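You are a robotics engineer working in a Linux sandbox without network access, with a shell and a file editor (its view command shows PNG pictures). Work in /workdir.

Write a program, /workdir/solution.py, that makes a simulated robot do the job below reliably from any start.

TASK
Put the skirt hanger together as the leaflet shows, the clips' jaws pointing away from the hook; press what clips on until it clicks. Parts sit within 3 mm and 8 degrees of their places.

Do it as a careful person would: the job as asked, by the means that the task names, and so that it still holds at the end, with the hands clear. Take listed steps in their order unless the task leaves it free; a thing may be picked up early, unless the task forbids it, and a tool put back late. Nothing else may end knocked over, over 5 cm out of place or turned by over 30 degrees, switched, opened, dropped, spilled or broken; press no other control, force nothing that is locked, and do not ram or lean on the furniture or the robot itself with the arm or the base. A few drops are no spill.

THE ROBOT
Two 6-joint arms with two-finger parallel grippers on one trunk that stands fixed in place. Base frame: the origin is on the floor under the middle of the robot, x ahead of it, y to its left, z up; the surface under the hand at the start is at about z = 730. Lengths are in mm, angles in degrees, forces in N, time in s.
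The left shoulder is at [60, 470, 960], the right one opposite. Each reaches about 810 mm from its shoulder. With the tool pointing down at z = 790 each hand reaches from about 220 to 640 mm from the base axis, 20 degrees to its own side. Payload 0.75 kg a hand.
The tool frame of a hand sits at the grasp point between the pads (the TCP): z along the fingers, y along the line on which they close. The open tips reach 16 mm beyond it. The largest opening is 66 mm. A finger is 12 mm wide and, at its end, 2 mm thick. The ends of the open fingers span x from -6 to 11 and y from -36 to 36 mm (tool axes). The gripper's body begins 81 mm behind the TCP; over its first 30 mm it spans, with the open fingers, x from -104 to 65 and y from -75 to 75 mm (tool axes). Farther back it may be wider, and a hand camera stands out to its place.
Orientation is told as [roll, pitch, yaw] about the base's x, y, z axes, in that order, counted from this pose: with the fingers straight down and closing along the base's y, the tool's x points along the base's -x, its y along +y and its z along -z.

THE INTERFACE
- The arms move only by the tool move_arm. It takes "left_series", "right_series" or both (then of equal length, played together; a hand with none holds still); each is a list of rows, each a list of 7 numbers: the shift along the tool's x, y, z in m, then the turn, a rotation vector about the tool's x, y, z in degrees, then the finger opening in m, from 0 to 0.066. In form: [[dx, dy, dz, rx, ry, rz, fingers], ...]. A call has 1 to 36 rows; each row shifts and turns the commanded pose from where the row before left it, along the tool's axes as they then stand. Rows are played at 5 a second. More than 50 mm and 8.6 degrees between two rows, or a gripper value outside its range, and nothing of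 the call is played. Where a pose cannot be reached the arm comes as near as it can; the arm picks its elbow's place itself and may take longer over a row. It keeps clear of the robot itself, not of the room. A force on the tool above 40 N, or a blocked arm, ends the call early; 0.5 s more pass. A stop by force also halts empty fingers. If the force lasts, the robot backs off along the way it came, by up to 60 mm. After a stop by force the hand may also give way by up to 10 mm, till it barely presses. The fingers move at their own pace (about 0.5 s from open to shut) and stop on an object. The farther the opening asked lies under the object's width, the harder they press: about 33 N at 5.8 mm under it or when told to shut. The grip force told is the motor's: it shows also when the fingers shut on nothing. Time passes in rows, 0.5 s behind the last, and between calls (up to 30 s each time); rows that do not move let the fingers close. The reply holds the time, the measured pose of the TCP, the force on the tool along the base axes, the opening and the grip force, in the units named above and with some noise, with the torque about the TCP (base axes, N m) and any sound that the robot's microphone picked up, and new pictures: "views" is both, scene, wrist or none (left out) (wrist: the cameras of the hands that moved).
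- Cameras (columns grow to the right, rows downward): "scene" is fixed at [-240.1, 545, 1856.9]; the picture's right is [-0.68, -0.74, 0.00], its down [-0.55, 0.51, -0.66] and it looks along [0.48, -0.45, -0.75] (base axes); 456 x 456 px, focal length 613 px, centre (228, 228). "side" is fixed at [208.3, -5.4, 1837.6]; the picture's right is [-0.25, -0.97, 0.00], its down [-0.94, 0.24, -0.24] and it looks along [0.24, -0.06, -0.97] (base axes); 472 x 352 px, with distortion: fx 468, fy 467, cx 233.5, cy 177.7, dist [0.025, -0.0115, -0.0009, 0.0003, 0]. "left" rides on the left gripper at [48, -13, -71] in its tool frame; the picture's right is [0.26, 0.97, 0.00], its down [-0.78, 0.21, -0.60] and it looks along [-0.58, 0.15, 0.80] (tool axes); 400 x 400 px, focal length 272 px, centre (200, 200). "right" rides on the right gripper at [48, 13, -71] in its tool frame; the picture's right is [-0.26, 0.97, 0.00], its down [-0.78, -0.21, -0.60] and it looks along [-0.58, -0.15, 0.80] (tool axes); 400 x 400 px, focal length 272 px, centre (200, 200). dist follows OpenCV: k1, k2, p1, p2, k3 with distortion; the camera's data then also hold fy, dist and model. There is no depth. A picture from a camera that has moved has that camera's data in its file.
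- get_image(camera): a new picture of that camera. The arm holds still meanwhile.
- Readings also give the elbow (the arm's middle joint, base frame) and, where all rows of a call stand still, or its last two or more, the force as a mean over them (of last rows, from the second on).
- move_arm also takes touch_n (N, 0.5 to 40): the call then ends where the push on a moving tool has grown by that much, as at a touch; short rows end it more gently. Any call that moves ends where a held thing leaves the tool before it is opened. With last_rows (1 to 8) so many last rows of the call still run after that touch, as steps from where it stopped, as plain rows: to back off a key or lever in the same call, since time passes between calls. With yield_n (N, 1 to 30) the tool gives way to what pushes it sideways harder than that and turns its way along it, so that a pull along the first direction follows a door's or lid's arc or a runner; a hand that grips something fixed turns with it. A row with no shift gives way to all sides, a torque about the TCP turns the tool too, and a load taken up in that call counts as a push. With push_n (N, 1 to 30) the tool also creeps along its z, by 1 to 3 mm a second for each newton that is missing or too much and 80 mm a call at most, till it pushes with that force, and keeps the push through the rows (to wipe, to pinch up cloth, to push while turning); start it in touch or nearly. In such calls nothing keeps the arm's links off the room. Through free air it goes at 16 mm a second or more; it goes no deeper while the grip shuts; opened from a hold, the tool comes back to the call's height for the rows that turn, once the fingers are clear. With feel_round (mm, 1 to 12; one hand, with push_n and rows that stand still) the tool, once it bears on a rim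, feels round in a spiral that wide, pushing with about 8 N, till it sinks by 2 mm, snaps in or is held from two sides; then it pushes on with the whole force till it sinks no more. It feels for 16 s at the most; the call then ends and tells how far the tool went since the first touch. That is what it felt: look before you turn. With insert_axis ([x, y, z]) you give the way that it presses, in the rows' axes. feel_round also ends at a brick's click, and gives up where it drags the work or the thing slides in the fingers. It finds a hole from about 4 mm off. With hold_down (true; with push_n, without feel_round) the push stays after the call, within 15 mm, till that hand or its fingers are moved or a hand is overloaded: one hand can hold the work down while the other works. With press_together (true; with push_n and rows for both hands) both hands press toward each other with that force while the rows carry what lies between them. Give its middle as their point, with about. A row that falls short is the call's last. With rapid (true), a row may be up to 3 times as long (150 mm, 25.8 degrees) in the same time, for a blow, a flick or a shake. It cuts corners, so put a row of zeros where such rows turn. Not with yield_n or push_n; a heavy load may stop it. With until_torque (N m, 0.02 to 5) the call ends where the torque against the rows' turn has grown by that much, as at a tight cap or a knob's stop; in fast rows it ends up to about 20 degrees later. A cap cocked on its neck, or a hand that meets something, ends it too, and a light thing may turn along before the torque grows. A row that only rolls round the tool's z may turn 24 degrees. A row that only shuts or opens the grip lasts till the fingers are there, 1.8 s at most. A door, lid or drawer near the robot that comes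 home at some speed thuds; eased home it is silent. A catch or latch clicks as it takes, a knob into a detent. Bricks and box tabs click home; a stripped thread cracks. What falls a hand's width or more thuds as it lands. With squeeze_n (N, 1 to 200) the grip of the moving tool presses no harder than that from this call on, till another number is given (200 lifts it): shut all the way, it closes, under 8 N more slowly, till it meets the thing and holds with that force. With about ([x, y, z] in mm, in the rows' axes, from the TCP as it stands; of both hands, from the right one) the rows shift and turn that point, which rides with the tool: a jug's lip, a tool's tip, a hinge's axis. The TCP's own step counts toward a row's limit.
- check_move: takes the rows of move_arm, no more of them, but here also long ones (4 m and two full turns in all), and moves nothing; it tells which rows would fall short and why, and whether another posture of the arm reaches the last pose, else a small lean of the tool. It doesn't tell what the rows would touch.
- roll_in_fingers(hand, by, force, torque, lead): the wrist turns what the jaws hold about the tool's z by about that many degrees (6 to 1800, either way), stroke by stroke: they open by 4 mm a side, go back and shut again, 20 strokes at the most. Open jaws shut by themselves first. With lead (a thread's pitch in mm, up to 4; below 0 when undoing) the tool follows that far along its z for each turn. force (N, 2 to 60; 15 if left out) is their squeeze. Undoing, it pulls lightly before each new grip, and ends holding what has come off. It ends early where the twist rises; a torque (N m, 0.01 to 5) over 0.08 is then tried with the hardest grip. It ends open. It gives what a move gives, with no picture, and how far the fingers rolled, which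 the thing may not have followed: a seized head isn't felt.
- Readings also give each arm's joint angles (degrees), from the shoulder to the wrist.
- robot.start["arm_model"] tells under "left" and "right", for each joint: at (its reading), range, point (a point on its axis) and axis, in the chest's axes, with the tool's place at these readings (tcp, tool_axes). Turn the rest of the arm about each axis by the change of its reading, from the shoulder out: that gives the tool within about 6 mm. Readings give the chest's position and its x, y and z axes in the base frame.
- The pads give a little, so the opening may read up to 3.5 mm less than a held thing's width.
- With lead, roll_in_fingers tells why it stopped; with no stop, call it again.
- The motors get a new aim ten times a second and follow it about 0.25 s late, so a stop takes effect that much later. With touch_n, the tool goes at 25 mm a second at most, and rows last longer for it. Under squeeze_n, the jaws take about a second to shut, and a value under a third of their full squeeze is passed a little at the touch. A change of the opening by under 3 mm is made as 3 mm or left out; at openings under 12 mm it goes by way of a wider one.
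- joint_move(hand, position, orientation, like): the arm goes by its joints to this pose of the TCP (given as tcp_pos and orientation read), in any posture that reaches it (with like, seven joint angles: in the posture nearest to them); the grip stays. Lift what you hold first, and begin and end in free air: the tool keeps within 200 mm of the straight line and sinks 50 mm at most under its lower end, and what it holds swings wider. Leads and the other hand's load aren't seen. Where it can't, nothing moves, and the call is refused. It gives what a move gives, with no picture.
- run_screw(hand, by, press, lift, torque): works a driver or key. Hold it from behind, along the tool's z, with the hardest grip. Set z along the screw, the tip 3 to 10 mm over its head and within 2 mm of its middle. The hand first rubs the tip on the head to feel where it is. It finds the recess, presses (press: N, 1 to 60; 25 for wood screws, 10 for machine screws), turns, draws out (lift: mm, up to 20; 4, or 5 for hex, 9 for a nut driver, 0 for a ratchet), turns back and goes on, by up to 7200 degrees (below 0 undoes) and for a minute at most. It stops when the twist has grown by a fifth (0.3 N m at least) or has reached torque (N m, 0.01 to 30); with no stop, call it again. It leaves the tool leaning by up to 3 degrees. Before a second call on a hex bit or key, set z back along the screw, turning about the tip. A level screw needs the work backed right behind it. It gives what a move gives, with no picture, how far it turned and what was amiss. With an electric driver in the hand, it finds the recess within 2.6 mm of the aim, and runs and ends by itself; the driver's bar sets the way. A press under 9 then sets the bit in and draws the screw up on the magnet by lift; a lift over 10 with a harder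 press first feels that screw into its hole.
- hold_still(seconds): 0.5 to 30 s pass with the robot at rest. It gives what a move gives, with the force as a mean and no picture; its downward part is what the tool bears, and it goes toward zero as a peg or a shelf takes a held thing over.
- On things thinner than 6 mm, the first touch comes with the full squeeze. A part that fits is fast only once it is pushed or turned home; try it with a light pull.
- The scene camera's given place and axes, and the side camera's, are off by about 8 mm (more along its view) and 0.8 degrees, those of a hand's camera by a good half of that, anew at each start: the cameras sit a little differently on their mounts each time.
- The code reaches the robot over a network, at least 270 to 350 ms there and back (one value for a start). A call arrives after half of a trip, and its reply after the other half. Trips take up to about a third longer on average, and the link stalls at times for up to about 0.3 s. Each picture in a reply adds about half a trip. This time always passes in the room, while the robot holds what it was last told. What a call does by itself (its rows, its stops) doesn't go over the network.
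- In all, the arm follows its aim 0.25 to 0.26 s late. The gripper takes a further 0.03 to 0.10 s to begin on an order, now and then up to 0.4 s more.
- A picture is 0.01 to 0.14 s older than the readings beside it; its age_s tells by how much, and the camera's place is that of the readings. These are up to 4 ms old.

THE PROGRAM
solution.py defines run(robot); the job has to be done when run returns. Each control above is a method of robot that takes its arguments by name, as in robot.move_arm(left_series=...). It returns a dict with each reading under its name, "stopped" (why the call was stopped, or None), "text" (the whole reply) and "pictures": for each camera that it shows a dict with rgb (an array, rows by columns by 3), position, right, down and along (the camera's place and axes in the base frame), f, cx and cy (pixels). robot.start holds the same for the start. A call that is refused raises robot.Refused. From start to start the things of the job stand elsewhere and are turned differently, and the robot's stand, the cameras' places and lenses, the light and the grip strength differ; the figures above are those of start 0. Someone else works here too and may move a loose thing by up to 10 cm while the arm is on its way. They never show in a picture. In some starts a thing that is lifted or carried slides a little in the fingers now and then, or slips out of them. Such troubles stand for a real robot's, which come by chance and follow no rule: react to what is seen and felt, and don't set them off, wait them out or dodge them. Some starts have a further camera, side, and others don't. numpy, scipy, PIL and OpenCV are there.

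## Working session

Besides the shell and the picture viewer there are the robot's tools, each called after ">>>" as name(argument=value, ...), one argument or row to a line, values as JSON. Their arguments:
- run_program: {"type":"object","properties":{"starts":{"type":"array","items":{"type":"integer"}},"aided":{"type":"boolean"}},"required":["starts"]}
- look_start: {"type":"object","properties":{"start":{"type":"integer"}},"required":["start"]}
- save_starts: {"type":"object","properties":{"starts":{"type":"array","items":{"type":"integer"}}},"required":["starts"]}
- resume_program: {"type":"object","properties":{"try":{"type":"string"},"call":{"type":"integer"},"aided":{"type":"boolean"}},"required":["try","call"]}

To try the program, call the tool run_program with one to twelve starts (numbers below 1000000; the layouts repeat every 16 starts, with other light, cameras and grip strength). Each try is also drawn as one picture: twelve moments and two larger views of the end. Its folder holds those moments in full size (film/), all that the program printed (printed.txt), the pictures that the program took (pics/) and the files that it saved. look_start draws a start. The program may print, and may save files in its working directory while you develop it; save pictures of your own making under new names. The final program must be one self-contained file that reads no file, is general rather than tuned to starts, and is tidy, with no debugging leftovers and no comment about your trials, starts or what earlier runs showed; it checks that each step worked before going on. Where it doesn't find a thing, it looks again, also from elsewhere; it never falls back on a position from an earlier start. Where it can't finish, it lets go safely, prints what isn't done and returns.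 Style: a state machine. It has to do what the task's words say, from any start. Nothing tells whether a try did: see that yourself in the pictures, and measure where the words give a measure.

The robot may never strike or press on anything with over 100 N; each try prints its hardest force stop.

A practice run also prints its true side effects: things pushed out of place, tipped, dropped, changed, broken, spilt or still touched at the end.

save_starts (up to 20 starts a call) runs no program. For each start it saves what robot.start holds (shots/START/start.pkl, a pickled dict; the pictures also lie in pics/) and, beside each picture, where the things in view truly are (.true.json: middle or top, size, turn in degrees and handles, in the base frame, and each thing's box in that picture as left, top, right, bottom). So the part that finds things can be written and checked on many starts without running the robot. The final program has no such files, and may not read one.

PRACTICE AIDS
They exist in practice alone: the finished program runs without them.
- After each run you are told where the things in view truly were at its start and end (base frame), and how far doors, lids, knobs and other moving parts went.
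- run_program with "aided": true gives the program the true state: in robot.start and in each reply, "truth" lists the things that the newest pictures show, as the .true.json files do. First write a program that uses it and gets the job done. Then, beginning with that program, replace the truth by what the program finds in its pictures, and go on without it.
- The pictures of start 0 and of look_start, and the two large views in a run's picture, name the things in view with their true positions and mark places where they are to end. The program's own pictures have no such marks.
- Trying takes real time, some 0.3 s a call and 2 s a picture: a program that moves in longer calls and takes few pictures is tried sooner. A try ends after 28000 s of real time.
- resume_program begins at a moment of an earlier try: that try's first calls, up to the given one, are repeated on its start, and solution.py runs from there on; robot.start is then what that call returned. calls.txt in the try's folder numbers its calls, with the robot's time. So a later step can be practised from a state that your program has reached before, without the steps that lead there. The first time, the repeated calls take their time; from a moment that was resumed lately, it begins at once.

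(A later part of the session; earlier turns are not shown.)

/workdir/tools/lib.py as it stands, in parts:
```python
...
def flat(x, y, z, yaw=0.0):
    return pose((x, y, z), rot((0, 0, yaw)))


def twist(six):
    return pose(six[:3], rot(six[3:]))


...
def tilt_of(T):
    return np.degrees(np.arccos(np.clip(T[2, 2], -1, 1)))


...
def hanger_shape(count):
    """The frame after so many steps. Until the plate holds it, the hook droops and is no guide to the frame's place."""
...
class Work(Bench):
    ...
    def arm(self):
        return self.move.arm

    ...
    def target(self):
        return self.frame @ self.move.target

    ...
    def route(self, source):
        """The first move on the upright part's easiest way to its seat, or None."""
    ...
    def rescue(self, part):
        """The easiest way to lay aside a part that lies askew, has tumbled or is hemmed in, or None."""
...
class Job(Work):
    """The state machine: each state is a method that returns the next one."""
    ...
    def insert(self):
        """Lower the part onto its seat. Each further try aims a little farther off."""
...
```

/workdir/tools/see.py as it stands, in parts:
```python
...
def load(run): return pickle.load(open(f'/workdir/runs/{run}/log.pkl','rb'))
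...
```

```bash
cd /workdir && cat tools/dev.py tools/sum.py tools/build.sh tools/o.sh tools/see.py tools/offline.py tools/ed.py
```

```text
# ---- DEV
import builtins, pickle, traceback, base64, time as _time
LOGF=open('out.txt','w'); DATA=[]; VIEWS=[]; FITS=[]; SPY=[]; JOB=[]
def log(*a):
    builtins.print('#%d'%(SPY[0].n if SPY else 0),*[np.round(x,2) if isinstance(x,(np.ndarray,float,np.floating)) else [round(float(y),2) for y in x] if isinstance(x,list) and x and isinstance(x[0],float) else x for x in a],file=LOGF); LOGF.flush()
np.set_printoptions(suppress=True,linewidth=220,precision=2)
class Spy:
    def __init__(s,robot): s.r=robot; s.start=robot.start; s.Refused=robot.Refused; s.n=0; s.calls=[('start',{},robot.start)]; SPY[:]=[s]
    def __getattr__(s,k):
        def f(**kw):
            try: r=getattr(s.r,k)(**kw)
            except s.Refused as e:
                log('     REFUSED',k,e); raise
            s.n+=1; s.calls.append((k,kw,{a:b for a,b in r.items() if a!='pictures'}))
            extra={a:b for a,b in r.items() if not any(a.startswith(p) for p in('left_','right_','chest','time','text','pictures','truth','stopped')) and 'joints allow' not in a and 'stops so far' not in a}
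            if r.get('stopped') or extra: log('     t=%s'%r.get('time'),k,'STOP' if r.get('stopped') else '',r.get('stopped') or '',extra)
            return r
        return f
    def dump(s):
        pickle.dump((s.calls,DATA,VIEWS,FITS),open('log.pkl','wb'))
def truth(robot,name=None):
    for k,kw,r in reversed(robot.calls):
        if r.get('truth'):
            t=r['truth']; t=t['things'] if isinstance(t,dict) else t
            return [x for x in t if name is None or x['name'].endswith(name)]
    return []
def TRUE(name,T):
    t=truth(SPY[0],name)
    if not t: return ''
    t=min(t,key=lambda x:np.hypot(*(np.array(x['centre'][:2])-T[:2,3])))
    return 'true(%d %d %d y%d t%d)'%(*t['centre'][:2],t['foot_top_z'][0],t['yaw'],t['tilt'])
def REL(name,frame,part):
    fr=truth(SPY[0],'frame'); ps=truth(SPY[0],name)
    if not(fr and ps): return ''
    Tf=flat(*fr[0]['centre'][:2],730,fr[0]['yaw']); est=inv(frame)@part
    tr=min((inv(Tf)@flat(*p['centre'][:2],p['foot_top_z'][0],p['yaw']) for p in ps),key=lambda T:apart(T,est))
    return 'bias(%.1f %.1f %.1f y%.1f)'%(*(est-tr)[:3,3],wrap(yaw_of(est)-yaw_of(tr),180))
def P(T): return '(%.1f %.1f %.1f y%.1f t%.1f)'%(*T[:3,3],yaw_of(T),tilt_of(T))
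_view=Arm.view
def _spy_view(self):
    v=_view(self); v.id=len(VIEWS)
    VIEWS.append(dict(n=SPY[0].n,arm=self.name,camera=v.camera,white=v.white,tool=self.tool,width=self.width,q=self.q,error=self.error,picture=self.reply['pictures'][self.name]))
    return v
Arm.view=_spy_view
_fit=View.fit
def _spy_fit(self,shape,guess,sigma,pivot=None,others=()):
    f=_fit(self,shape,guess,sigma,pivot,others)
    if hasattr(self,'id'):
        nm=lambda s:([k for k in SHAPES if SHAPES[k] is s]+['hanger%d'%JOB[0].done])[0]
        FITS.append(dict(view=self.id,shape=nm(shape),guess=guess,sigma=np.array(sigma),pivot=pivot,others=[(nm(s),T) for s,T in others],pose=f.pose,share=f.share,seen=f.seen))
    return f
View.fit=_spy_fit
def WHERE():
    import sys
    return ' '.join('%s:%d'%(f.name,f.lineno) for f in traceback.extract_tb(sys.exc_info()[2])[1:])
def HOVER(J):
    if not truth(SPY[0]): return ''
    J.arm.look(); return REL(J.name,J.frame,J.arm.tool@J.held)
class _Pickler(pickle.Pickler):
    def persistent_id(s,o):
        if o is SPY[0]: return 'robot'
        if isinstance(o,Plan): return 'plan'
        for c in (Move,Sighting,Touch,Arm,Chain,Shape):
            if o is c: return c.__name__
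class _Unpickler(pickle.Unpickler):
    def persistent_load(s,k): return SPY[0] if k=='robot' else None if k=='plan' else globals()[k]
def mark(J,tag):
    keep=[a.reply for a in J.arms]
    for a in J.arms: a.reply={}
    st={k:v for k,v in J.__dict__.items() if k not in('hanger','checkpoint','set_up','resume')}
    with open('mark_%s.pkl'%tag,'wb') as f: _Pickler(f).dump(st)
    for a,r in zip(J.arms,keep): a.reply=r
    log('MARK',tag,'t=',SPY[0].calls[-1][2].get('time'),'cpu %.0f'%_time.process_time())
STATE=None
def run(robot):
    robot=Spy(robot)
    try:
        if STATE:
            import io
            J=Job.__new__(Job); J.__dict__.update(robot=robot); J.__dict__.update(_Unpickler(io.BytesIO(base64.b64decode(STATE))).load()); JOB[:]=[J]
            J.hanger=hanger_shape(J.done)
            for a in J.arms: a.read({**robot.start,'pictures':{}})
            J.set_up=J.choose; J.checkpoint=J.resume=J.search
        else:
            J=Job(robot); JOB[:]=[J]
        J.run()
    except Exception: log(traceback.format_exc())
    log('END',JOB[0].done,'t=',robot.calls[-1][2].get('time'),'cpu %.0f'%_time.process_time())
    robot.dump()
"""sum.py RUNPREFIX: one compact line per start"""
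import sys,glob,re
for r in sorted(glob.glob('/workdir/runs/%s*'%sys.argv[1]),key=lambda r:int(r.split('start')[1])):
    try: L=open(r+'/out.txt').read().split('\n')
    except OSError: print(r,'no out'); continue
    o=[];last=0;ev=[]
    for l in L:
        m=re.match(r'#(\d+) (.*)',l)
        if not m:
            if 'Error' in l: ev.append(l[:80])
            continue
        n,t=int(m[1]),m[2]
        if t.startswith('MARK'):
            o.append('%s:%d%s'%(t.split()[1][:2],n-last,'['+' '.join(ev)+']' if ev else '')); last=n; ev=[]
        elif t.startswith('END'): o.append('|| %s %s'%(' '.join(ev),'#%d '%n+t))
        elif t.startswith('IN '):
            k=int(t.split()[2])
            if k: ev.append('t%d'%k)
        elif t.startswith('STATE'):
            s=t.split()[1]
            if s in('search','find_frame','push_home','set_aside','give_up'): ev.append({'search':'s','find_frame':'ff','push_home':'ph','set_aside':'aside','give_up':'GIVEUP'}[s])
        elif 'STOP' in t: ev.append('STOP@%d'%n)
        elif 'thud' in t: ev.append('thud@%d'%n)
        elif t.split()[0] in('DROPPED','SETBACK','WIDTH','FLIPPED','CAUGHT','UNSEEN','RESCUE','REFUSED'): ev.append(t.split()[0][:5]+'@%d'%n)
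    s=' '.join(o)
    s=re.sub(r'\b(s|ph|ff)(?: \1\b)+',lambda m:'%s*%d'%(m[1],len(m[0].split())),s)
    print(r.split('/')[-1],s)
#!/bin/bash
# usage: build.sh [mark file [extra file]] : development build
cd /workdir
cat src/*.py tools/dev.py $2 > solution.py
if [ -n "$1" ]; then echo "STATE='$(base64 -w0 $1)'" >> solution.py; fi
cat src/*.py > tools/lib.py
python3 -m py_compile solution.py
#!/bin/bash
# o.sh RUN [grep -v pattern]
for r in /workdir/runs/$1*; do echo "== $(basename $r)"; grep -Ev "^#[0-9]+ (sight|search|STATE|held|see frame|level|at |appears|in hand|grip |dragged|gripped${2:+|$2})" $r/out.txt | cut -c1-${W:-170}; done
"""python3 tools/see.py RUN [first_call last_call [scale [cols]]]: montage of the views with the fits drawn in."""
import sys,pickle
sys.path.insert(0,'/workdir/tools')
from lib import *
np.set_printoptions(suppress=True,linewidth=220,precision=2)
for _n in range(len(STEPS)+1):
    SHAPES['hanger%d'%_n]=hanger_shape(_n)
def load(run): return pickle.load(open(f'/workdir/runs/{run}/log.pkl','rb'))
def mkview(d):
    v=View(d['picture'],d['camera'],d['white']); v.mask_fingers(d['tool'],d['width']); return v
def draw(im,v,shape,T,others,s,col):
    i,uv,n,w,c=v.visible(shape,T,others)
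    for p in (uv+0.5)*s-0.5: cv2.circle(im,(int(round(p[0]*16)),int(round(p[1]*16))),8 if s<1.5 else 12,col,-1,cv2.LINE_AA,4)
def tile(d,fits,s,crop=None):
    v=mkview(d); im=cv2.resize(d['picture']['rgb'],None,fx=s,fy=s,interpolation=cv2.INTER_CUBIC).copy()
    for f in fits: draw(im,v,SHAPES[f['shape']],f['pose'],[(SHAPES[a],b) for a,b in f['others']],s,(0,255,0) if f['share']>.6 else (255,0,0))
    if crop: im=im[int(crop[1]*s):int(crop[3]*s),int(crop[0]*s):int(crop[2]*s)].copy()
    cv2.putText(im,'#%d %s '%(d['n'],d['arm'][0])+' '.join('%s%.2f'%(f['shape'][0],f['share']) for f in fits[:5]),(2,12),0,0.42,(255,255,0),1,cv2.LINE_AA)
    return im
def sheet(ims,cols,out='/workdir/v/m.png'):
    h=max(i.shape[0] for i in ims); w=max(i.shape[1] for i in ims); rows=(len(ims)+cols-1)//cols
    M=np.zeros((rows*h,min(cols,len(ims))*w,3),np.uint8)
    for k,i in enumerate(ims): M[k//cols*h:k//cols*h+i.shape[0],k%cols*w:k%cols*w+i.shape[1]]=i
    cv2.imwrite(out,M[...,::-1])
if __name__=='__main__':
    a=sys.argv; calls,DATA,V,F=load(a[1]); lo,hi=(int(a[2]),int(a[3])) if len(a)>3 else (0,10**6)
    s=float(a[4]) if len(a)>4 else 0.8; cols=int(a[5]) if len(a)>5 else 4
    crop=[int(x) for x in a[6].split(',')] if len(a)>6 else None
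    seen={}
    for k,d in enumerate(V):
        if lo<=d['n']<=hi: seen.setdefault((d['n'],d['arm']),[d,[]])[1].extend(f for f in F if f['view']==k)
    print(len(seen),'views'); sheet([tile(d,f,s,crop) for d,f in list(seen.values())[:24]],cols)
import sys,pickle,types
sys.path.insert(0,'/workdir/tools')
import lib
from see import *
class Fake:
    class Refused(Exception): pass
class U(pickle.Unpickler):
    def persistent_load(s,k): return Fake() if k=='robot' else None if k=='plan' else getattr(lib,k)
lib.log=lambda *a:None
def job(run,tag):
    J=Job.__new__(Job); J.__dict__.update(U(open(f'/workdir/runs/{run}/mark_{tag}.pkl','rb')).load()); return J
def edit(path,*pairs):
    path='/workdir/'+path; s=open(path).read()
    for a,b in zip(pairs[::2],pairs[1::2]):
        assert s.count(a)==1,(a,s.count(a))
        s=s.replace(a,b)
    open(path,'w').write(s)
def between(path,a,b,new):
    path='/workdir/'+path; s=open(path).read(); i=s.index(a); j=s.index(b,i)
    open(path,'w').write(s[:i]+new+s[j:])
```

```bash
cd /workdir && tools/build.sh && python3 -m pyflakes tools/lib.py 2>/dev/null | grep -v "undefined name '\(log\|P\|TRUE\|mark\|HOVER\|WHERE\)'" | head; cat > /tmp/t1.py <<'E'
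import sys,pickle,time
sys.path.insert(0,'/workdir/tools')
import lib
from lib import *
lib.log=lambda *a:None
class R:
    class Refused(Exception): pass
r=R(); r.start=pickle.load(open('/workdir/shots/0/start.pkl','rb'))
J=Job(r); J.frame=flat(370,-97,730,-90)
for done,part in ((0,flat(430,250,743,0)),(0,flat(430,250,738,30)@twist((0,0,0,0,3,0))),(0,flat(430,-50,735.9,30)@twist((0,0,0,90,0,0))),(3,flat(430,300,743,0)),(5,flat(450,-400,735,20)),(5,flat(450,-400,747,20)@twist((0,0,0,0,90,0))),(5,flat(450,-400,750,20)@twist((0,0,0,170,0,0))),(11,flat(450,-400,743,20)),(12,flat(450,-400,735,20)),(13,flat(450,-400,735,20)),(13,flat(450,-400,752,20)@twist((0,0,0,180,0,0))),(14,flat(600,-490,730,0)),(14,flat(450,-400,746,0)@twist((0,0,0,90,0,0))),(14,flat(450,-400,749,0)@twist((0,0,0,180,0,0)))):
    J.done=done; J.hanger=hanger_shape(done); t=time.time()
    m=J.route(part) if tilt_of(part)<5 else None; t1=time.time(); m2=J.rescue(part); t2=time.time()
    f=lambda m: m and (m.arm.name,round(m.cost),m.final,'tool tilt %.0f->%.0f'%(180-tilt_of(m.source@m.grasp),180-tilt_of(m.target@m.grasp)),'part %.0f->%.0f'%(tilt_of(m.source),tilt_of(m.target)),round(m.width,1))
    print(J.name,f(m),'%.1fs'%(t1-t),'| rescue',f(m2),'%.1fs'%(t2-t1))
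E
python3 /tmp/t1.py
```

```text
bar ('left', 18, False, 'tool tilt 16->16', 'part 0->0', 11.8) 0.4s | rescue ('left', 3, False, 'tool tilt 20->20', 'part 0->0', np.float64(11.8)) 0.1s
bar ('left', 19, False, 'tool tilt 13->16', 'part 3->0', 11.8) 0.5s | rescue ('left', 7, False, 'tool tilt 20->17', 'part 3->0', np.float64(11.8)) 0.1s
bar None 0.0s | rescue ('right', 51, False, 'tool tilt 0->0', 'part 90->90', np.float64(8.2)) 0.1s
strip ('left', 14, False, 'tool tilt 0->0', 'part 0->0', 18) 0.5s | rescue ('left', -5, False, 'tool tilt 0->0', 'part 0->0', np.float64(18.0)) 0.1s
clip ('right', 3, True, 'tool tilt 0->0', 'part 0->0', 47) 0.1s | rescue ('right', -5, False, 'tool tilt 0->0', 'part 0->0', np.float64(23.6)) 0.2s
clip None 0.0s | rescue ('right', 27, False, 'tool tilt 20->36', 'part 90->34', np.float64(47.0)) 0.2s
clip None 0.0s | rescue ('right', 93, False, 'tool tilt 39->23', 'part 170->120', np.float64(47.0)) 0.1s
hook ('right', 3, True, 'tool tilt 0->0', 'part 0->0', 54) 0.1s | rescue ('right', -5, False, 'tool tilt 0->0', 'part 0->0', np.float64(54.2)) 0.0s
plate ('right', 1, True, 'tool tilt 0->0', 'part 0->0', 23.8) 0.1s | rescue ('right', -5, False, 'tool tilt 0->0', 'part 0->0', np.float64(23.8)) 0.1s
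marker ('right', 4, True, 'tool tilt 0->0', 'part 0->0', 25.7) 0.1s | rescue ('right', -5, False, 'tool tilt 0->0', 'part 0->0', np.float64(25.7)) 0.1s
marker None 0.0s | rescue ('right', 93, False, 'tool tilt 38->32', 'part 180->110', np.float64(25.7)) 0.1s
cap ('right', 26, True, 'tool tilt 24->24', 'part 0->0', 21.7) 0.3s | rescue ('right', -5, False, 'tool tilt 0->0', 'part 0->0', np.float64(21.7)) 0.1s
cap None 0.0s | rescue ('right', 25, False, 'tool tilt 20->31', 'part 90->39', np.float64(21.7)) 0.1s
cap None 0.0s | rescue ('right', 94, False, 'tool tilt 38->37', 'part 180->105', np.float64(21.7)) 0.1s
```

>>> run_program(
  starts=[2,3,5,6,7,8],
  aided=true,
)

```text
start 2: the program ran to its end; ended at 1555 s after 725 calls; force stops 0; side effects: none; picture: runs/032_start2/film.png
truly, at the start (base frame, mm): hanger frame middle [418.0, -64.0, 741.0], turned -132.0 degrees; clip bar middle [450.0, 180.0, 748.0], turned 0.0 degrees; clip bar middle [450.0, 223.0, 748.0], turned 0.0 degrees; clip bar middle [450.0, 266.0, 748.0], turned 0.0 degrees; side strip middle [450.0, 310.0, 747.0], turned -90.0 degrees; side strip middle [450.0, 356.0, 747.0], turned -90.0 degrees; skirt clip middle [335.0, -321.0, 745.0], turned -86.0 degrees; skirt clip middle [335.0, -394.0, 745.0], turned -95.0 degrees; skirt clip middle [335.0, -470.0, 745.0], turned -88.0 degrees; skirt clip middle [413.0, -321.0, 745.0], turned -86.0 degrees; skirt clip middle [408.0, -394.0, 745.0], turned -27.0 degrees; skirt clip middle [413.0, -470.0, 745.0], turned -88.0 degrees; hanger hook middle [534.0, -340.0, 746.0], turned -90.0 degrees; head plate middle [472.0, -455.0, 739.0], turned -90.0 degrees; size marker middle [523.0, -455.0, 743.0], turned -90.0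 degrees; corner cap middle [563.0, -462.0, 742.0], turned -109.0 degrees
truly, at the end (base frame, mm): hanger frame middle [401.0, -72.0, 741.0], turned -86.0 degrees; clip bar middle [437.0, -70.0, 743.0], turned 94.0 degrees; clip bar middle [377.0, -73.0, 743.0], turned -86.0 degrees; clip bar middle [317.0, -77.0, 743.0], turned -86.0 degrees; side strip middle [385.0, -209.0, 749.0], turned -86.0 degrees; side strip middle [369.0, 61.0, 749.0], turned -86.0 degrees; skirt clip middle [422.0, 4.0, 743.0], turned -87.0 degrees; skirt clip middle [372.0, -149.0, 743.0], turned -87.0 degrees; skirt clip middle [312.0, -153.0, 743.0], turned -87.0 degrees; skirt clip middle [432.0, -146.0, 743.0], turned -87.0 degrees; skirt clip middle [362.0, 0.0, 743.0], turned -87.0 degrees; skirt clip middle [303.0, -3.0, 743.0], turned -86.0 degrees; hanger hook middle [531.0, -63.0, 742.0], turned -85.0 degrees; head plate middle [487.0, -67.0, 751.0], turned -86.0 degrees; size marker middle [515.0, -65.0, 744.0], turned -87.0 degrees; corner cap middle [478.0, 68.0, 745.0], turned -107.0 degrees
The hanger is assembled.

start 3: the program ran to its end; ended at 1222 s after 533 calls; force stops 0; side effects: none; picture: runs/032_start3/film.png
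truly, at the start (base frame, mm): hanger frame middle [399.0, -101.0, 741.0], turned -87.0 degrees; clip bar middle [450.0, 180.0, 748.0], turned 0.0 degrees; clip bar middle [450.0, 223.0, 748.0], turned 0.0 degrees; clip bar middle [450.0, 266.0, 748.0], turned 0.0 degrees; side strip middle [450.0, 310.0, 747.0], turned -90.0 degrees; side strip middle [450.0, 356.0, 747.0], turned -90.0 degrees; skirt clip middle [335.0, -321.0, 745.0], turned -86.0 degrees; skirt clip middle [335.0, -394.0, 745.0], turned -95.0 degrees; skirt clip middle [335.0, -470.0, 745.0], turned -88.0 degrees; skirt clip middle [413.0, -321.0, 745.0], turned -86.0 degrees; skirt clip middle [413.0, -394.0, 745.0], turned -95.0 degrees; skirt clip middle [413.0, -470.0, 745.0], turned -88.0 degrees; hanger hook middle [534.0, -340.0, 746.0], turned -90.0 degrees; head plate middle [472.0, -455.0, 739.0], turned -90.0 degrees; size marker middle [523.0, -455.0, 743.0], turned -90.0 degrees; corner cap middle [575.0, -425.0, 742.0], turned 0.0 degrees
truly, at the end (base frame, mm): hanger frame middle [393.0, -85.0, 741.0], turned -88.0 degrees; clip bar middle [429.0, -84.0, 743.0], turned -88.0 degrees; clip bar middle [368.0, -86.0, 743.0], turned -88.0 degrees; clip bar middle [308.0, -88.0, 743.0], turned -88.0 degrees; side strip middle [373.0, -221.0, 749.0], turned -88.0 degrees; side strip middle [365.0, 49.0, 749.0], turned -88.0 degrees; skirt clip middle [421.0, -159.0, 743.0], turned -90.0 degrees; skirt clip middle [356.0, -11.0, 743.0], turned -88.0 degrees; skirt clip middle [297.0, -13.0, 743.0], turned -89.0 degrees; skirt clip middle [416.0, -9.0, 743.0], turned -89.0 degrees; skirt clip middle [361.0, -161.0, 743.0], turned -89.0 degrees; skirt clip middle [301.0, -163.0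, 743.0], turned -88.0 degrees; hanger hook middle [523.0, -81.0, 742.0], turned -88.0 degrees; head plate middle [479.0, -82.0, 751.0], turned -89.0 degrees; size marker middle [507.0, -81.0, 744.0], turned 92.0 degrees; corner cap middle [475.0, 53.0, 745.0], turned 91.0 degrees
The hanger is assembled.

start 5: the program ran to its end; ended at 1385 s after 627 calls; force stops 0; side effects: none; picture: runs/032_start5/film.png
truly, at the start (base frame, mm): hanger frame middle [443.0, -58.0, 741.0], turned -34.0 degrees; clip bar middle [450.0, 180.0, 748.0], turned 0.0 degrees; clip bar middle [450.0, 223.0, 748.0], turned 0.0 degrees; clip bar middle [450.0, 266.0, 748.0], turned 0.0 degrees; side strip middle [450.0, 310.0, 747.0], turned -90.0 degrees; side strip middle [450.0, 356.0, 747.0], turned -90.0 degrees; skirt clip middle [331.0, -322.0, 745.0], turned -86.0 degrees; skirt clip middle [330.0, -395.0, 745.0], turned -95.0 degrees; skirt clip middle [329.0, -472.0, 745.0], turned -88.0 degrees; skirt clip middle [409.0, -322.0, 745.0], turned -86.0 degrees; skirt clip middle [408.0, -396.0, 745.0], turned -95.0 degrees; skirt clip middle [407.0, -472.0, 745.0], turned -88.0 degrees; hanger hook middle [530.0, -343.0, 746.0], turned -90.0 degrees; head plate middle [466.0, -457.0, 739.0], turned -90.0 degrees; size marker middle [517.0, -458.0, 743.0], turned -90.0 degrees; corner cap middle [570.0, -428.0, 742.0], turned 0.0 degrees
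truly, at the end (base frame, mm): hanger frame middle [387.0, -93.0, 741.0], turned -93.0 degrees; clip bar middle [422.0, -95.0, 743.0], turned -93.0 degrees; clip bar middle [363.0, -92.0, 743.0], turned -93.0 degrees; clip bar middle [303.0, -89.0, 743.0], turned -93.0 degrees; side strip middle [356.0, -227.0, 749.0], turned -93.0 degrees; side strip middle [369.0, 43.0, 749.0], turned -93.0 degrees; skirt clip middle [417.0, -19.0, 743.0], turned -93.0 degrees; skirt clip middle [409.0, -169.0, 743.0], turned -93.0 degrees; skirt clip middle [349.0, -166.0, 743.0], turned -93.0 degrees; skirt clip middle [289.0, -163.0, 743.0], turned -93.0 degrees; skirt clip middle [357.0, -16.0, 743.0], turned -93.0 degrees; skirt clip middle [297.0, -14.0, 743.0], turned -91.0 degrees; hanger hook middle [517.0, -99.0, 742.0], turned -93.0 degrees; head plate middle [473.0, -97.0, 751.0], turned -93.0 degrees; size marker middle [501.0, -98.0, 744.0], turned -93.0 degrees; corner cap middle [479.0, 38.0, 745.0], turned 27.0 degrees
The hanger is assembled.

start 6: the program ran to its end; ended at 1303 s after 587 calls; force stops 0; side effects: none; picture: runs/032_start6/film.png
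truly, at the start (base frame, mm): hanger frame middle [353.0, -116.0, 741.0], turned -81.0 degrees; clip bar middle [400.0, 130.0, 748.0], turned 0.0 degrees; clip bar middle [400.0, 173.0, 748.0], turned 0.0 degrees; clip bar middle [400.0, 216.0, 748.0], turned 0.0 degrees; side strip middle [400.0, 260.0, 747.0], turned -90.0 degrees; side strip middle [400.0, 306.0, 747.0], turned -90.0 degrees; skirt clip middle [285.0, -371.0, 745.0], turned -86.0 degrees; skirt clip middle [285.0, -444.0, 745.0], turned -95.0 degrees; skirt clip middle [285.0, -520.0, 745.0], turned -88.0 degrees; skirt clip middle [365.0, -385.0, 745.0], turned 135.0 degrees; skirt clip middle [363.0, -444.0, 745.0], turned -95.0 degrees; skirt clip middle [363.0, -520.0, 745.0], turned -88.0 degrees; hanger hook middle [484.0, -390.0, 746.0], turned -90.0 degrees; head plate middle [422.0, -505.0, 739.0], turned -90.0 degrees; size marker middle [473.0, -505.0, 743.0], turned -90.0 degrees; corner cap middle [525.0, -475.0, 742.0], turned 0.0 degrees
truly, at the end (base frame, mm): hanger frame middle [271.0, -78.0, 741.0], turned -98.0 degrees; clip bar middle [306.0, -83.0, 743.0], turned -98.0 degrees; clip bar middle [247.0, -75.0, 743.0], turned -98.0 degrees; clip bar middle [187.0, -67.0, 743.0], turned -98.0 degrees; side strip middle [228.0, -209.0, 749.0], turned -97.0 degrees; side strip middle [264.0, 59.0, 749.0], turned -97.0 degrees; skirt clip middle [286.0, -156.0, 743.0], turned -98.0 degrees; skirt clip middle [246.0, 1.0, 743.0], turned -97.0 degrees; skirt clip middle [187.0, 9.0, 743.0], turned -97.0 degrees; skirt clip middle [306.0, -7.0, 743.0], turned -97.0 degrees; skirt clip middle [167.0, -140.0, 743.0], turned -97.0 degrees; skirt clip middle [226.0, -148.0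, 743.0], turned -98.0 degrees; hanger hook middle [399.0, -95.0, 742.0], turned -97.0 degrees; head plate middle [355.0, -89.0, 751.0], turned 84.0 degrees; size marker middle [383.0, -93.0, 744.0], turned 83.0 degrees; corner cap middle [373.0, 44.0, 745.0], turned 43.0 degrees
The hanger is assembled.

start 7: the program ran to its end; ended at 1241 s after 559 calls; force stops 0; side effects: none; picture: runs/032_start7/film.png
truly, at the start (base frame, mm): hanger frame middle [511.0, -78.0, 741.0], turned 97.0 degrees; clip bar middle [450.0, 180.0, 748.0], turned 0.0 degrees; clip bar middle [450.0, 223.0, 748.0], turned 0.0 degrees; clip bar middle [450.0, 266.0, 748.0], turned 0.0 degrees; side strip middle [450.0, 310.0, 747.0], turned -90.0 degrees; side strip middle [450.0, 356.0, 747.0], turned -90.0 degrees; skirt clip middle [335.0, -321.0, 745.0], turned -86.0 degrees; skirt clip middle [335.0, -394.0, 745.0], turned -95.0 degrees; skirt clip middle [335.0, -470.0, 745.0], turned -88.0 degrees; skirt clip middle [411.0, -322.0, 745.0], turned 108.0 degrees; skirt clip middle [411.0, -412.0, 745.0], turned -83.0 degrees; skirt clip middle [413.0, -470.0, 745.0], turned -88.0 degrees; hanger hook middle [534.0, -340.0, 746.0], turned -90.0 degrees; head plate middle [472.0, -455.0, 739.0], turned -90.0 degrees; size marker middle [523.0, -455.0, 743.0], turned -90.0 degrees; corner cap middle [637.0, -506.0, 737.0], turned 12.0 degrees
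truly, at the end (base frame, mm): hanger frame middle [385.0, -85.0, 741.0], turned -89.0 degrees; clip bar middle [420.0, -85.0, 743.0], turned -89.0 degrees; clip bar middle [360.0, -86.0, 743.0], turned -89.0 degrees; clip bar middle [301.0, -87.0, 743.0], turned -89.0 degrees; side strip middle [362.0, -221.0, 749.0], turned -89.0 degrees; side strip middle [359.0, 49.0, 749.0], turned -89.0 degrees; skirt clip middle [410.0, -10.0, 743.0], turned -89.0 degrees; skirt clip middle [350.0, -11.0, 743.0], turned -90.0 degrees; skirt clip middle [292.0, -161.0, 743.0], turned -90.0 degrees; skirt clip middle [412.0, -160.0, 743.0], turned -90.0 degrees; skirt clip middle [352.0, -161.0, 743.0], turned -89.0 degrees; skirt clip middle [290.0, -12.0, 743.0], turned -89.0 degrees; hanger hook middle [515.0, -83.0, 742.0], turned -89.0 degrees; head plate middle [471.0, -84.0, 751.0], turned 91.0 degrees; size marker middle [499.0, -83.0, 744.0], turned 91.0 degrees; corner cap middle [472.0, -219.0, 745.0], turned -60.0 degrees
The hanger is assembled.

start 8: the program ran to its end; ended at 1453 s after 664 calls; force stops 0; side effects: none; picture: runs/032_start8/film.png
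truly, at the start (base frame, mm): hanger frame middle [399.0, -151.0, 741.0], turned 169.0 degrees; clip bar middle [400.0, 80.0, 748.0], turned 0.0 degrees; clip bar middle [400.0, 123.0, 748.0], turned 0.0 degrees; clip bar middle [400.0, 166.0, 748.0], turned 0.0 degrees; side strip middle [400.0, 210.0, 747.0], turned -90.0 degrees; side strip middle [400.0, 256.0, 747.0], turned -90.0 degrees; skirt clip middle [285.0, -421.0, 745.0], turned -86.0 degrees; skirt clip middle [285.0, -494.0, 745.0], turned -95.0 degrees; skirt clip middle [285.0, -570.0, 745.0], turned -88.0 degrees; skirt clip middle [359.0, -435.0, 745.0], turned 12.0 degrees; skirt clip middle [363.0, -494.0, 745.0], turned -95.0 degrees; skirt clip middle [363.0, -570.0, 745.0], turned -88.0 degrees; hanger hook middle [484.0, -440.0, 746.0], turned -90.0 degrees; head plate middle [422.0, -555.0, 739.0], turned -90.0 degrees; size marker middle [473.0, -555.0, 743.0], turned -90.0 degrees; corner cap middle [525.0, -525.0, 742.0], turned 0.0 degrees
truly, at the end (base frame, mm): hanger frame middle [416.0, -118.0, 741.0], turned -90.0 degrees; clip bar middle [452.0, -119.0, 743.0], turned -90.0 degrees; clip bar middle [392.0, -119.0, 743.0], turned -90.0 degrees; clip bar middle [332.0, -118.0, 743.0], turned -90.0 degrees; side strip middle [392.0, -253.0, 749.0], turned 90.0 degrees; side strip middle [392.0, 17.0, 749.0], turned -90.0 degrees; skirt clip middle [442.0, -43.0, 743.0], turned -90.0 degrees; skirt clip middle [382.0, -193.0, 743.0], turned -90.0 degrees; skirt clip middle [322.0, -193.0, 743.0], turned -90.0 degrees; skirt clip middle [442.0, -193.0, 743.0], turned -90.0 degrees; skirt clip middle [382.0, -43.0, 743.0], turned -91.0 degrees; skirt clip middle [322.0,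 -44.0, 743.0], turned -89.0 degrees; hanger hook middle [546.0, -118.0, 742.0], turned -90.0 degrees; head plate middle [502.0, -118.0, 751.0], turned 90.0 degrees; size marker middle [530.0, -118.0, 744.0], turned -90.0 degrees; corner cap middle [502.0, 17.0, 745.0], turned -89.0 degrees
The hanger is assembled.
```

```bash
cd /workdir && cp -r src /tmp/src_032 && python3 tools/sum.py 032
```

```text
032_start2 re:61 1:94[STOP@91 SETBA@92 DROPP@93 s RESCU@101 WIDTH@106 s*2 t1] 2:35 3:49[t1] 4:52[t1] 5:32[t1] 6:20 7:20 8:23 9:27 10:21 11:18 12:21 13:138[aside] 14:38[t2] 15:28[t1] 16:47[RESCU@680] ||  #725 END 16 t= 1554.4 cpu 42
032_start3 re:76[ff] 1:37 2:35 3:43[t2] 4:44 5:25 6:20 7:20 8:24 9:26 10:19 11:25 12:17 13:21 14:27 15:28[t1] 16:45[RESCU@491] ||  #533 END 16 t= 1222.0 cpu 43
032_start5 re:62 1:71[STOP@70 SETBA@71 DROPP@72 s t2] 2:33 3:37 4:74[SETBA@234 s t2] 5:53[t2 ph] 6:27 7:19 8:25 9:18 10:20 11:32[s*2] 12:47[STOP@483 SETBA@484 DROPP@485 s t1] 13:33[t1] 14:21 15:26[t1] 16:28[t1] ||  #627 END 16 t= 1384.8 cpu 60
032_start6 re:66 1:34 2:45[t1] 3:35 4:41 5:21 6:22 7:17 8:21 9:19 10:20 11:33[s*2] 12:44[t3] 13:24 14:53[t3] 15:69[t6] 16:22 ||  #587 END 16 t= 1302.8 cpu 45
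032_start7 re:63 1:41 2:36 3:35 4:39 5:23 6:32[t1] 7:22 8:19 9:20 10:21 11:22 12:31[t1] 13:35[t1] 14:39[t2] 15:41[t2] 16:39[RESCU@522] ||  #559 END 16 t= 1240.4 cpu 43
032_start8 re:64 1:35 2:37 3:55[t1] 4:97[t6] 5:30 6:23 7:18 8:25 9:26 10:57[RESCU@412 t1] 11:24 12:57[t5] 13:29 14:30[t1] 15:29 16:27 ||  #664 END 16 t= 1452.4 cpu 46
```

View /workdir/runs/032_start6/film.png

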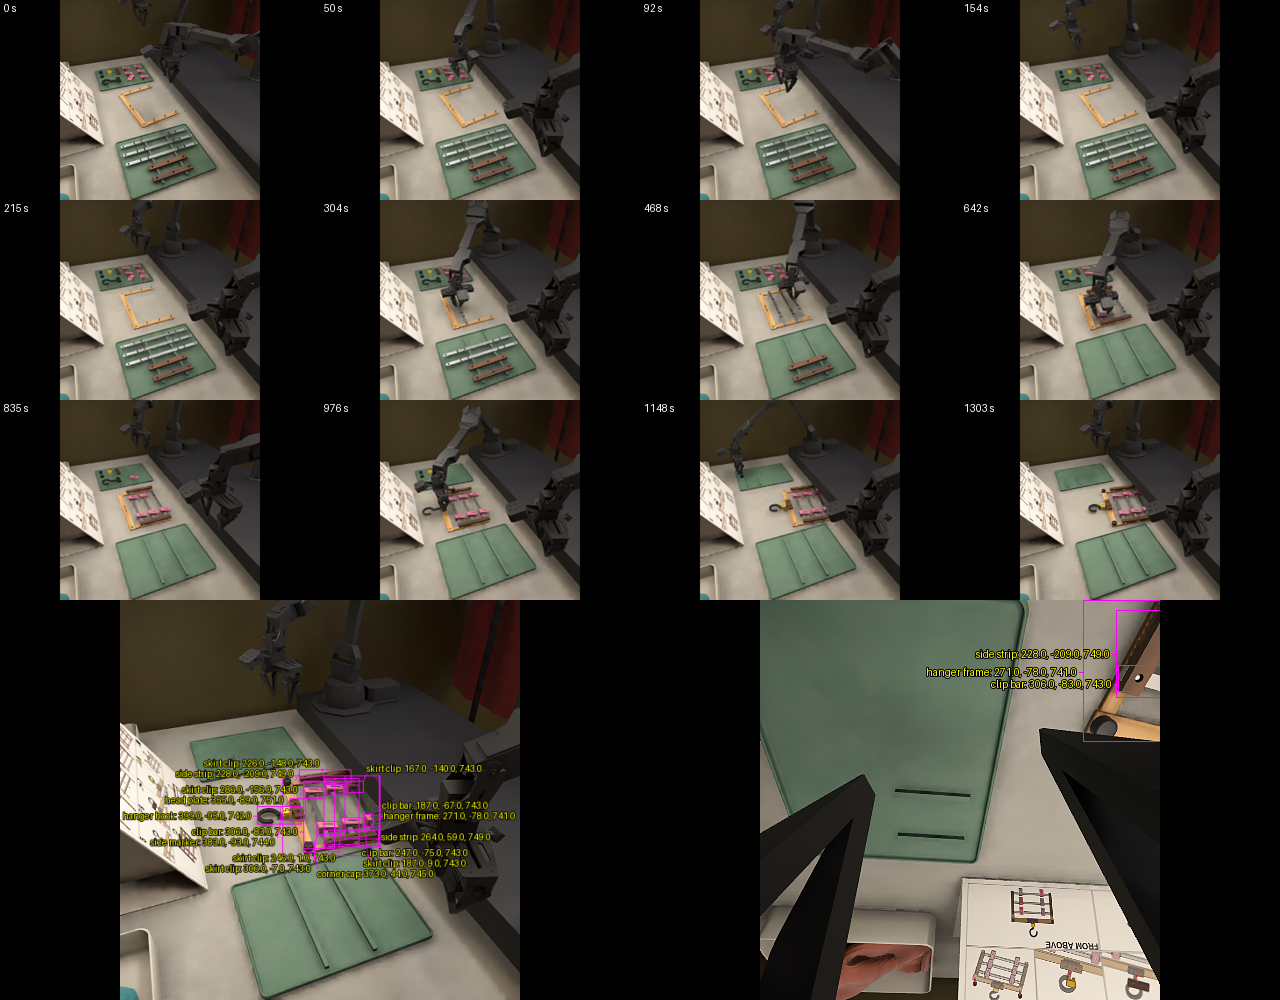

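```bash
cd /workdir && awk '/MARK 10 /,/MARK 12 /' runs/032_start6/out.txt | grep -Ev "STATE|level|^#[0-9]+ (at|grip|appears|held) " | cut -c1-190
```

```text
#341 MARK 10 t= 821.7 cpu 30
#347 found [(0.42, '(390.0 66.0 738.0 y18.2 t0.0)'), (0.35, '(402.0 28.0 738.0 y-160.0 t0.0)'), (0.28, '(544.0 26.0 738.0 y27.3 t0.0)')]
#348 move right 60.08 (390.0 66.0 738.0 y18.2 t0.0) (-8.0 0.9 18.0 y180.0 t164.0) True
#349 inspect 0.0 173.22 (390.0 66.0 738.0 y18.2 t0.0) true(410 -30 733 y-91 t0)
#354 found [(0.81, '(340.0 -386.0 738.0 y81.8 t0.0)'), (0.43, '(392.0 -266.0 738.0 y163.6 t0.0)'), (0.33, '(404.0 -228.0 738.0 y163.6 t0.0)')]
#354 move right 3.02 (340.0 -386.0 738.0 y81.8 t0.0) (-3.8 0.9 19.7 y0.0 t180.0) True
#355 inspect 0.99 166.07 (342.6 -386.3 735.6 y-100.2 t0.9) true(345 -382 735 y-100 t0)
#355 move right 1.9 (342.4 -386.6 735.0 y-100.7 t0.0) (-3.8 0.9 19.7 y0.0 t180.0) True
#356 inspect 0.85 181.01 (341.9 -387.1 736.4 y-100.6 t0.2) true(345 -382 735 y-100 t0)
#362 see frame right 797.34 0.83 [-1.06 -0.49  0.41 -0.04  0.41  0.09]
#366 hover [ 0.04 -0.29 13.62  0.07 -0.02  0.19] bias(1.5 -1.2 1.0 y0.2)
#367 probe [-0.41 -0.78  3.92  0.02  0.13 -0.05] [-0.6  0.3  2.5]
#368 down [-7.02  3.69  2.02  0.48  0.91 -0.25] [-5.  -5.6  5.8]
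#368 IN clip 0
#369 press [-7.97  4.83  1.55  0.58  1.21 -0.14] [-1.2 -2.2 11.7]
#370      t=911.4 move_arm   {'heard': 'snap'}
#370 press [-7.64  4.5   0.51  0.57  0.91 -0.05] [-2.5 -2.6 16.3]
#374 see frame right 862.36 0.79 [-8.39  6.42  0.31  0.12  0.03 -0.76]
#374 CHECK clip 0.76 [ 1.11 -0.67  2.76  0.07 -0.55  0.57] true(293 -169 733 y-91 t0)
#374 MARK 11 t= 917.4 cpu 34
#374 move right 1.12 (480.0 -398.0 743.0 y-88.2 t0.0) (0.0 -39.2 17.7 y0.0 t180.0) True
#375 inspect 0.83 475.75 (480.3 -396.7 742.4 y-90.2 t1.1) true(484 -390 742 y-90 t0)
#382 see frame right 248.21 0.91 [ 3.53 -0.94 -1.59 -0.1  -0.38  0.04]
#382 see frame right 247.01 0.9 [ 0.03 -0.06  0.48  0.03 -0.03 -0.  ]
#390 hover [-0.18  0.26 17.7  -0.03  0.15  0.28] bias(1.3 -1.8 2.5 y-0.7)
#391 probe [ 0.99 -0.37  6.01 -0.05 -0.02  0.06] [-1.8 -1.2  1.8]
#392 down [-0.52  0.79  3.84  0.38  0.28 -0.21] [-8.1 -7.2  7.5]
#394 see frame right 246.14 0.9 [-0.38  2.33 -0.47 -0.    0.05  0.07]
#394 see frame right 244.91 0.92 [ 0.15 -0.06  0.48  0.   -0.04  0.  ]
#398 hover [ 0.01 -0.31 15.59  0.06  0.14  0.21] bias(-1.9 -2.2 2.4 y0.2)
#399 probe [-0.91  0.68  7.26 -0.    0.17 -0.56] [-7.1 -6.4  1.5]
#400 down [-1.49  1.21  3.79  0.3   0.47 -0.51] [-1.6 -2.3  8.6]
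#402 see frame right 240.9 0.91 [-0.73  1.39 -0.36 -0.01  0.06  0.  ]
#402 see frame right 239.58 0.91 [ 0.04 -0.05  0.35  0.01 -0.05 -0.  ]
#405 hover [-0.21  0.37 16.3  -0.22 -0.14 -0.37] bias(-0.8 -1.6 1.9 y0.6)
#406 probe [-2.44  2.69 15.35  0.6   0.63 -0.26] [ 1.8  0.7 12.2]
#408 see frame right 239.81 0.79 [ 0.01  0.28 -0.72 -0.01  0.06  0.06]
#408 see frame right 238.72 0.84 [ 0.19 -0.14  0.75  0.01 -0.06  0.07]
#411 hover [-0.58  0.75 18.69  0.04  0.34 -0.22] bias(-0.9 -1.3 2.2 y-0.2)
#412 probe [ 0.31  0.37  6.95  0.01  0.37 -0.13] [1.7 2.9 1.4]
#413 down [0.11 1.32 3.38 0.39 0.15 0.07] [-7.3 -6.7  9.5]
#413 IN hook 3
#414 press [-0.25  1.72  2.9   0.39  0.05  0.05] [-5.8 -5.6 14.9]
#418 see frame right 173.49 0.78 [ 1.22  1.81 -0.45 -0.03  0.01 -0.25]
#418 CHECK hook 0.76 [-1.   -1.09  1.07 -7.32  2.98  0.19] true(524 -100 729 y-92 t7)
#418 MARK 12 t= 995.8 cpu 37
```

```bash
cd /workdir && awk '/MARK 12 /,/MARK 13 /' runs/032_start2/out.txt | grep -Ev "STATE|level|^#[0-9]+ (at|grip|see frame) " | cut -c1-150 | awk 'NR<22 || NR>62' | head -50
```

```text
#473 MARK 12 t= 1085.7 cpu 34
#473 move right 2.61 (468.0 -464.0 735.0 y88.9 t0.0) (3.8 0.0 18.2 y0.0 t180.0) True
#474 inspect 0.84 209.97 (469.9 -464.6 733.3 y88.8 t1.2) true(472 -455 735 y-90 t0)
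#486 appears [ 0.46 -0.65  0.87  0.41 -1.19 -0.33] 0.76
#488 held 0.94 207.48 [-0.27  0.78 -2.31  0.67  2.85  0.33] 22.8
#491 hover [-0.15  0.64  8.43  0.03  0.01  0.22] bias(1.6 -4.6 3.4 y0.1)
#492 probe [ 0.98 -1.17  7.01  0.02 -0.19  0.12] [-10.   -8.1  11.9]
#494 held 0.89 206.35 [-0.31  0.8  -2.5   1.21  5.67  0.36] 22.8
#497 hover [-0.47  0.12  7.46  0.18 -0.07 -0.08] bias(-1.0 -1.3 3.2 y0.9)
#498 probe [ 1.25 -1.82  4.2  -0.22 -0.26 -0.03] [-2.  -1.2  6.7]
#500 held 0.86 206.04 [-0.31  0.79 -2.53  1.42  6.42  0.28] 22.8
#505 hover [ 0.86 -0.58  7.36  0.05 -0.21 -0.4 ] bias(-0.2 -0.3 3.7 y0.6)
#506 probe [ 2.43 -1.81  6.09 -0.35 -0.51 -0.06] [-8.8 -8.1 10.4]
#508 held 0.88 203.87 [-0.37  0.82 -2.73  1.34  8.28  0.4 ] 22.8
#511 hover [-0.81  1.04  6.63 -0.05 -0.01  0.04] bias(-0.7 0.1 3.4 y1.0)
#512 probe [-0.17 -0.15  3.88 -0.35 -0.2   0.09] [-8.2 -6.1  8.7]
#514 held 0.9 204.67 [-0.35  0.8  -2.69  1.43  8.79  0.28] 22.8
#518 hover [-0.35  1.31  9.37  0.15  0.09  0.38] bias(1.1 0.1 3.9 y0.4)
#519 probe [-0.09  0.87  4.23 -0.05 -0.11  0.24] [ 0.3 -0.2  8.2]
#521 held 0.91 204.6 [-0.34  0.8  -2.7   1.56  8.93  0.19] 22.8
#527 hover [-0.25 -1.02  8.22  0.03  0.06  0.12] bias(1.2 -0.8 3.3 y-0.9)
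```

```bash
cd /workdir && awk '/MARK 12 /,/MARK 16 /' runs/032_start6/out.txt | grep -Ev "STATE|level|^#[0-9]+ (at|grip|appears|held|see frame) " | cut -c1-150
```

```text
#418 MARK 12 t= 995.8 cpu 37
#418 move right 2.62 (416.0 -510.0 735.0 y-91.1 t0.0) (3.8 0.0 18.2 y0.0 t180.0) True
#419 inspect 0.85 214.55 (417.8 -511.7 733.4 y-90.4 t1.2) true(422 -505 735 y-90 t0)
#432 hover [ 0.31 -0.55  8.72  0.03 -0.04 -0.25] bias(0.8 0.6 1.9 y-1.3)
#433 probe [-0.52 -0.65  3.06  0.04  0.15 -0.32] [-6.1 -6.4  9.1]
#434 down [-0.42 -0.64  2.96  0.04  0.15 -0.32] [-6.6 -6.1  9.2]
#434 IN plate 0
#435 press [-0.01 -1.01  2.62 -0.35  0.26 -0.04] [-0.5 -0.1 17.4]
#436 press [-0.07 -0.73  2.24 -0.64  0.27  0.26] [ 0.2  1.  20.2]
#437 press [-0.74 -0.76 -0.28 -0.91  0.88  0.74] [-4.7 -2.9 25.5]
#438      t=1038.9 move_arm   {'heard': 'snap, snap'}
#438 press [-0.96 -0.67 -1.82 -0.8   1.18  0.83] [-5.5 -4.3 29.7]
#442 CHECK plate 0.74 [-2.56 -0.18  2.14 -0.09  0.43  1.37] true(480 -100 747 y89 t0)
#442 MARK 13 t= 1045.2 cpu 38
#442 move right 7.75 (466.0 -512.0 735.0 y-90.0 t0.0) (0.0 3.8 22.7 y0.0 t180.0) True
#443 inspect 0.9 145.93 (469.1 -512.5 732.7 y-90.6 t0.2) true(473 -505 735 y-90 t0)
#457 hover [ 0.3   0.13 16.75  0.09  0.14  0.27] bias(0.6 -0.1 1.3 y-0.7)
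#458 probe [ 2.55 -2.17 12.54 -0.53 -0.35  0.33] [ 2.9  3.6 11. ]
#465 hover [-0.4  -0.02 13.52  0.23  0.11  0.29] bias(0.3 0.1 0.6 y0.3)
#466 probe [ 1.92 -2.68 12.7  -0.41 -0.47 -0.07] [1.1 1.4 9.5]
#478 hover [-0.33  0.22 14.47  0.16  0.15  0.11] bias(1.4 1.2 1.5 y-0.9)
#479 probe [-0.71  0.1  12.86  0.17  0.14  0.02] [-2.8 -3.5 11.6]
#487 hover [-0.13  0.63 12.34  0.03 -0.2  -0.14] bias(1.0 0.4 0.5 y-1.1)
#488 probe [-0.44  0.15  6.83  0.06 -0.1   0.09] [-3.7 -3.3  2.4]
#489 down [ 1.65 -1.35  2.63 -0.24 -0.4   0.12] [-2.3 -5.5  7.3]
#489 IN marker 3
#490 press [ 1.67 -1.38  2.16 -0.24 -0.2   0.11] [-3.6 -4.6 12.8]
#491      t=1134.7 move_arm   {'heard': 'snap'}
#491 press [ 1.58 -1.26  1.1  -0.34  0.01  0.11] [-2.4 -4.9 17.4]
#495 CHECK marker 0.89 [ 0.68  0.42 -0.22 -0.15 -1.58  0.3 ] true(380 -92 735 y83 t0)
#495 MARK 14 t= 1140.5 cpu 42
#495 move right 11.52 (520.0 -482.0 735.0 y0.0 t0.0) (1.6 0.0 20.1 y0.0 t172.0) True
#496 inspect 1.0 56.92 (521.4 -482.8 732.0 y0.0 t0.2) true(525 -475 735 y0 t0)
#505 hover [ 0.41 -0.4  11.12 -0.15 -0.06  0.29] bias(0.7 -1.5 1.7 y0.3)
#506 probe [-0.18 -0.63  3.69 -0.13 -0.16  0.36] [-4.9 -7.   4.2]
#507 down [ 1.74 -1.07  3.7  -0.15 -0.17  0.12] [ -6.4 -11.6   3.5]
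#517 hover [ 1.58  0.98 11.99  0.04 -0.22  0.1 ] bias(-0.5 -0.9 1.8 y0.1)
#518 probe [ 3.52  1.28 10.02  0.22 -0.72  0.18] [-2.6 -4.1  8. ]
#528 hover [ 0.26 -0.12 10.92 -0.05  0.08 -0.19] bias(2.0 0.5 2.7 y0.8)
#529 probe [ 2.5   0.51  9.84  0.12 -0.53 -0.11] [-5.2 -7.9 10.8]
#535 hover [-1.36  0.69  8.82 -0.03  0.3   0.23] bias(0.9 -0.1 2.6 y0.2)
#536 probe [ 0.03  0.64  4.09 -0.03 -0.1   0.28] [-2.2 -1.4  2. ]
#537 down [ 1.18  0.48  3.57 -0.05 -0.4   0.3 ] [-1.6 -1.5  5.1]
#542 hover [ 0.61  0.63 10.46  0.15 -0.32  0.04] bias(-0.5 -0.4 2.0 y9.0)
#543 probe [-1.07  0.84  3.64 -0.12  0.18 -0.01] [-5.5 -9.5  3.9]
#544 down [ 1.16  1.28  3.66  0.16 -0.14 -0.16] [-6.2 -6.3  7.4]
#549 hover [-1.14 -0.02  9.    0.09  0.4   0.21] bias(-0.7 0.2 2.3 y9.1)
#550 probe [-0.11 -0.23  3.36  0.08 -0.2   0.19] [3.1 4.2 6.6]
#551 down [ 1.12  0.34  3.63  0.16 -0.51  0.13] [-0.4 -0.5  3.8]
#557 hover [-0.36 -0.13 10.82 -0.04  0.09 -0.14] bias(0.8 -0.9 2.6 y9.9)
#558 probe [ 0.22  0.12  3.66  0.16 -0.02 -0.26] [-1.6 -1.6  4.9]
#559 down [ 0.92  0.18  3.33  0.26 -0.23 -0.22] [-1.7 -1.1  7.4]
#559 IN cap 6
#560      t=1252.5 move_arm   {'heard': 'snap'}
#560 press [ 0.86  0.01  2.53  0.25 -0.33 -0.31] [-3.1 -1.9 14.7]
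#564 CHECK cap 1.0 [-0.12 -0.05 -0.48  0.02 -0.07 -0.01] true(373 42 738 y42 t0)
#564 MARK 15 t= 1258.5 cpu 44
#564 move right 0.25 (518.0 -536.0 735.0 y0.0 t0.0) (3.8 0.0 19.7 y0.0 t180.0) True
#565 inspect 1.0 50.86 (520.0 -538.0 732.2 y-0.2 t0.1) true(373 42 738 y42 t0)
#579 hover [ 0.02  0.63 10.62  0.13 -0.09  0.06] bias(269.1 -0.8 10.4 y10.1)
#580 probe [ 2.48 -0.74  2.85 -0.14 -0.29 -0.2 ] [-2.2 -2.8  3.4]
#581 down [ 3.06 -0.93  2.33 -0.14 -0.38  0.  ] [ 0.6  0.3 10.8]
#581 IN cap 0
#582      t=1294.0 move_arm   {'heard': 'snap'}
#582 press [ 2.42 -0.85  1.31 -0.23 -0.48  0.11] [-0.9 -0.4 16.1]
#586 CHECK cap 0.97 [-0.69 -0.37 -0.69  0.11  0.04  0.15] true(373 44 738 y43 t0)
#586 MARK 16 t= 1299.8 cpu 45
```

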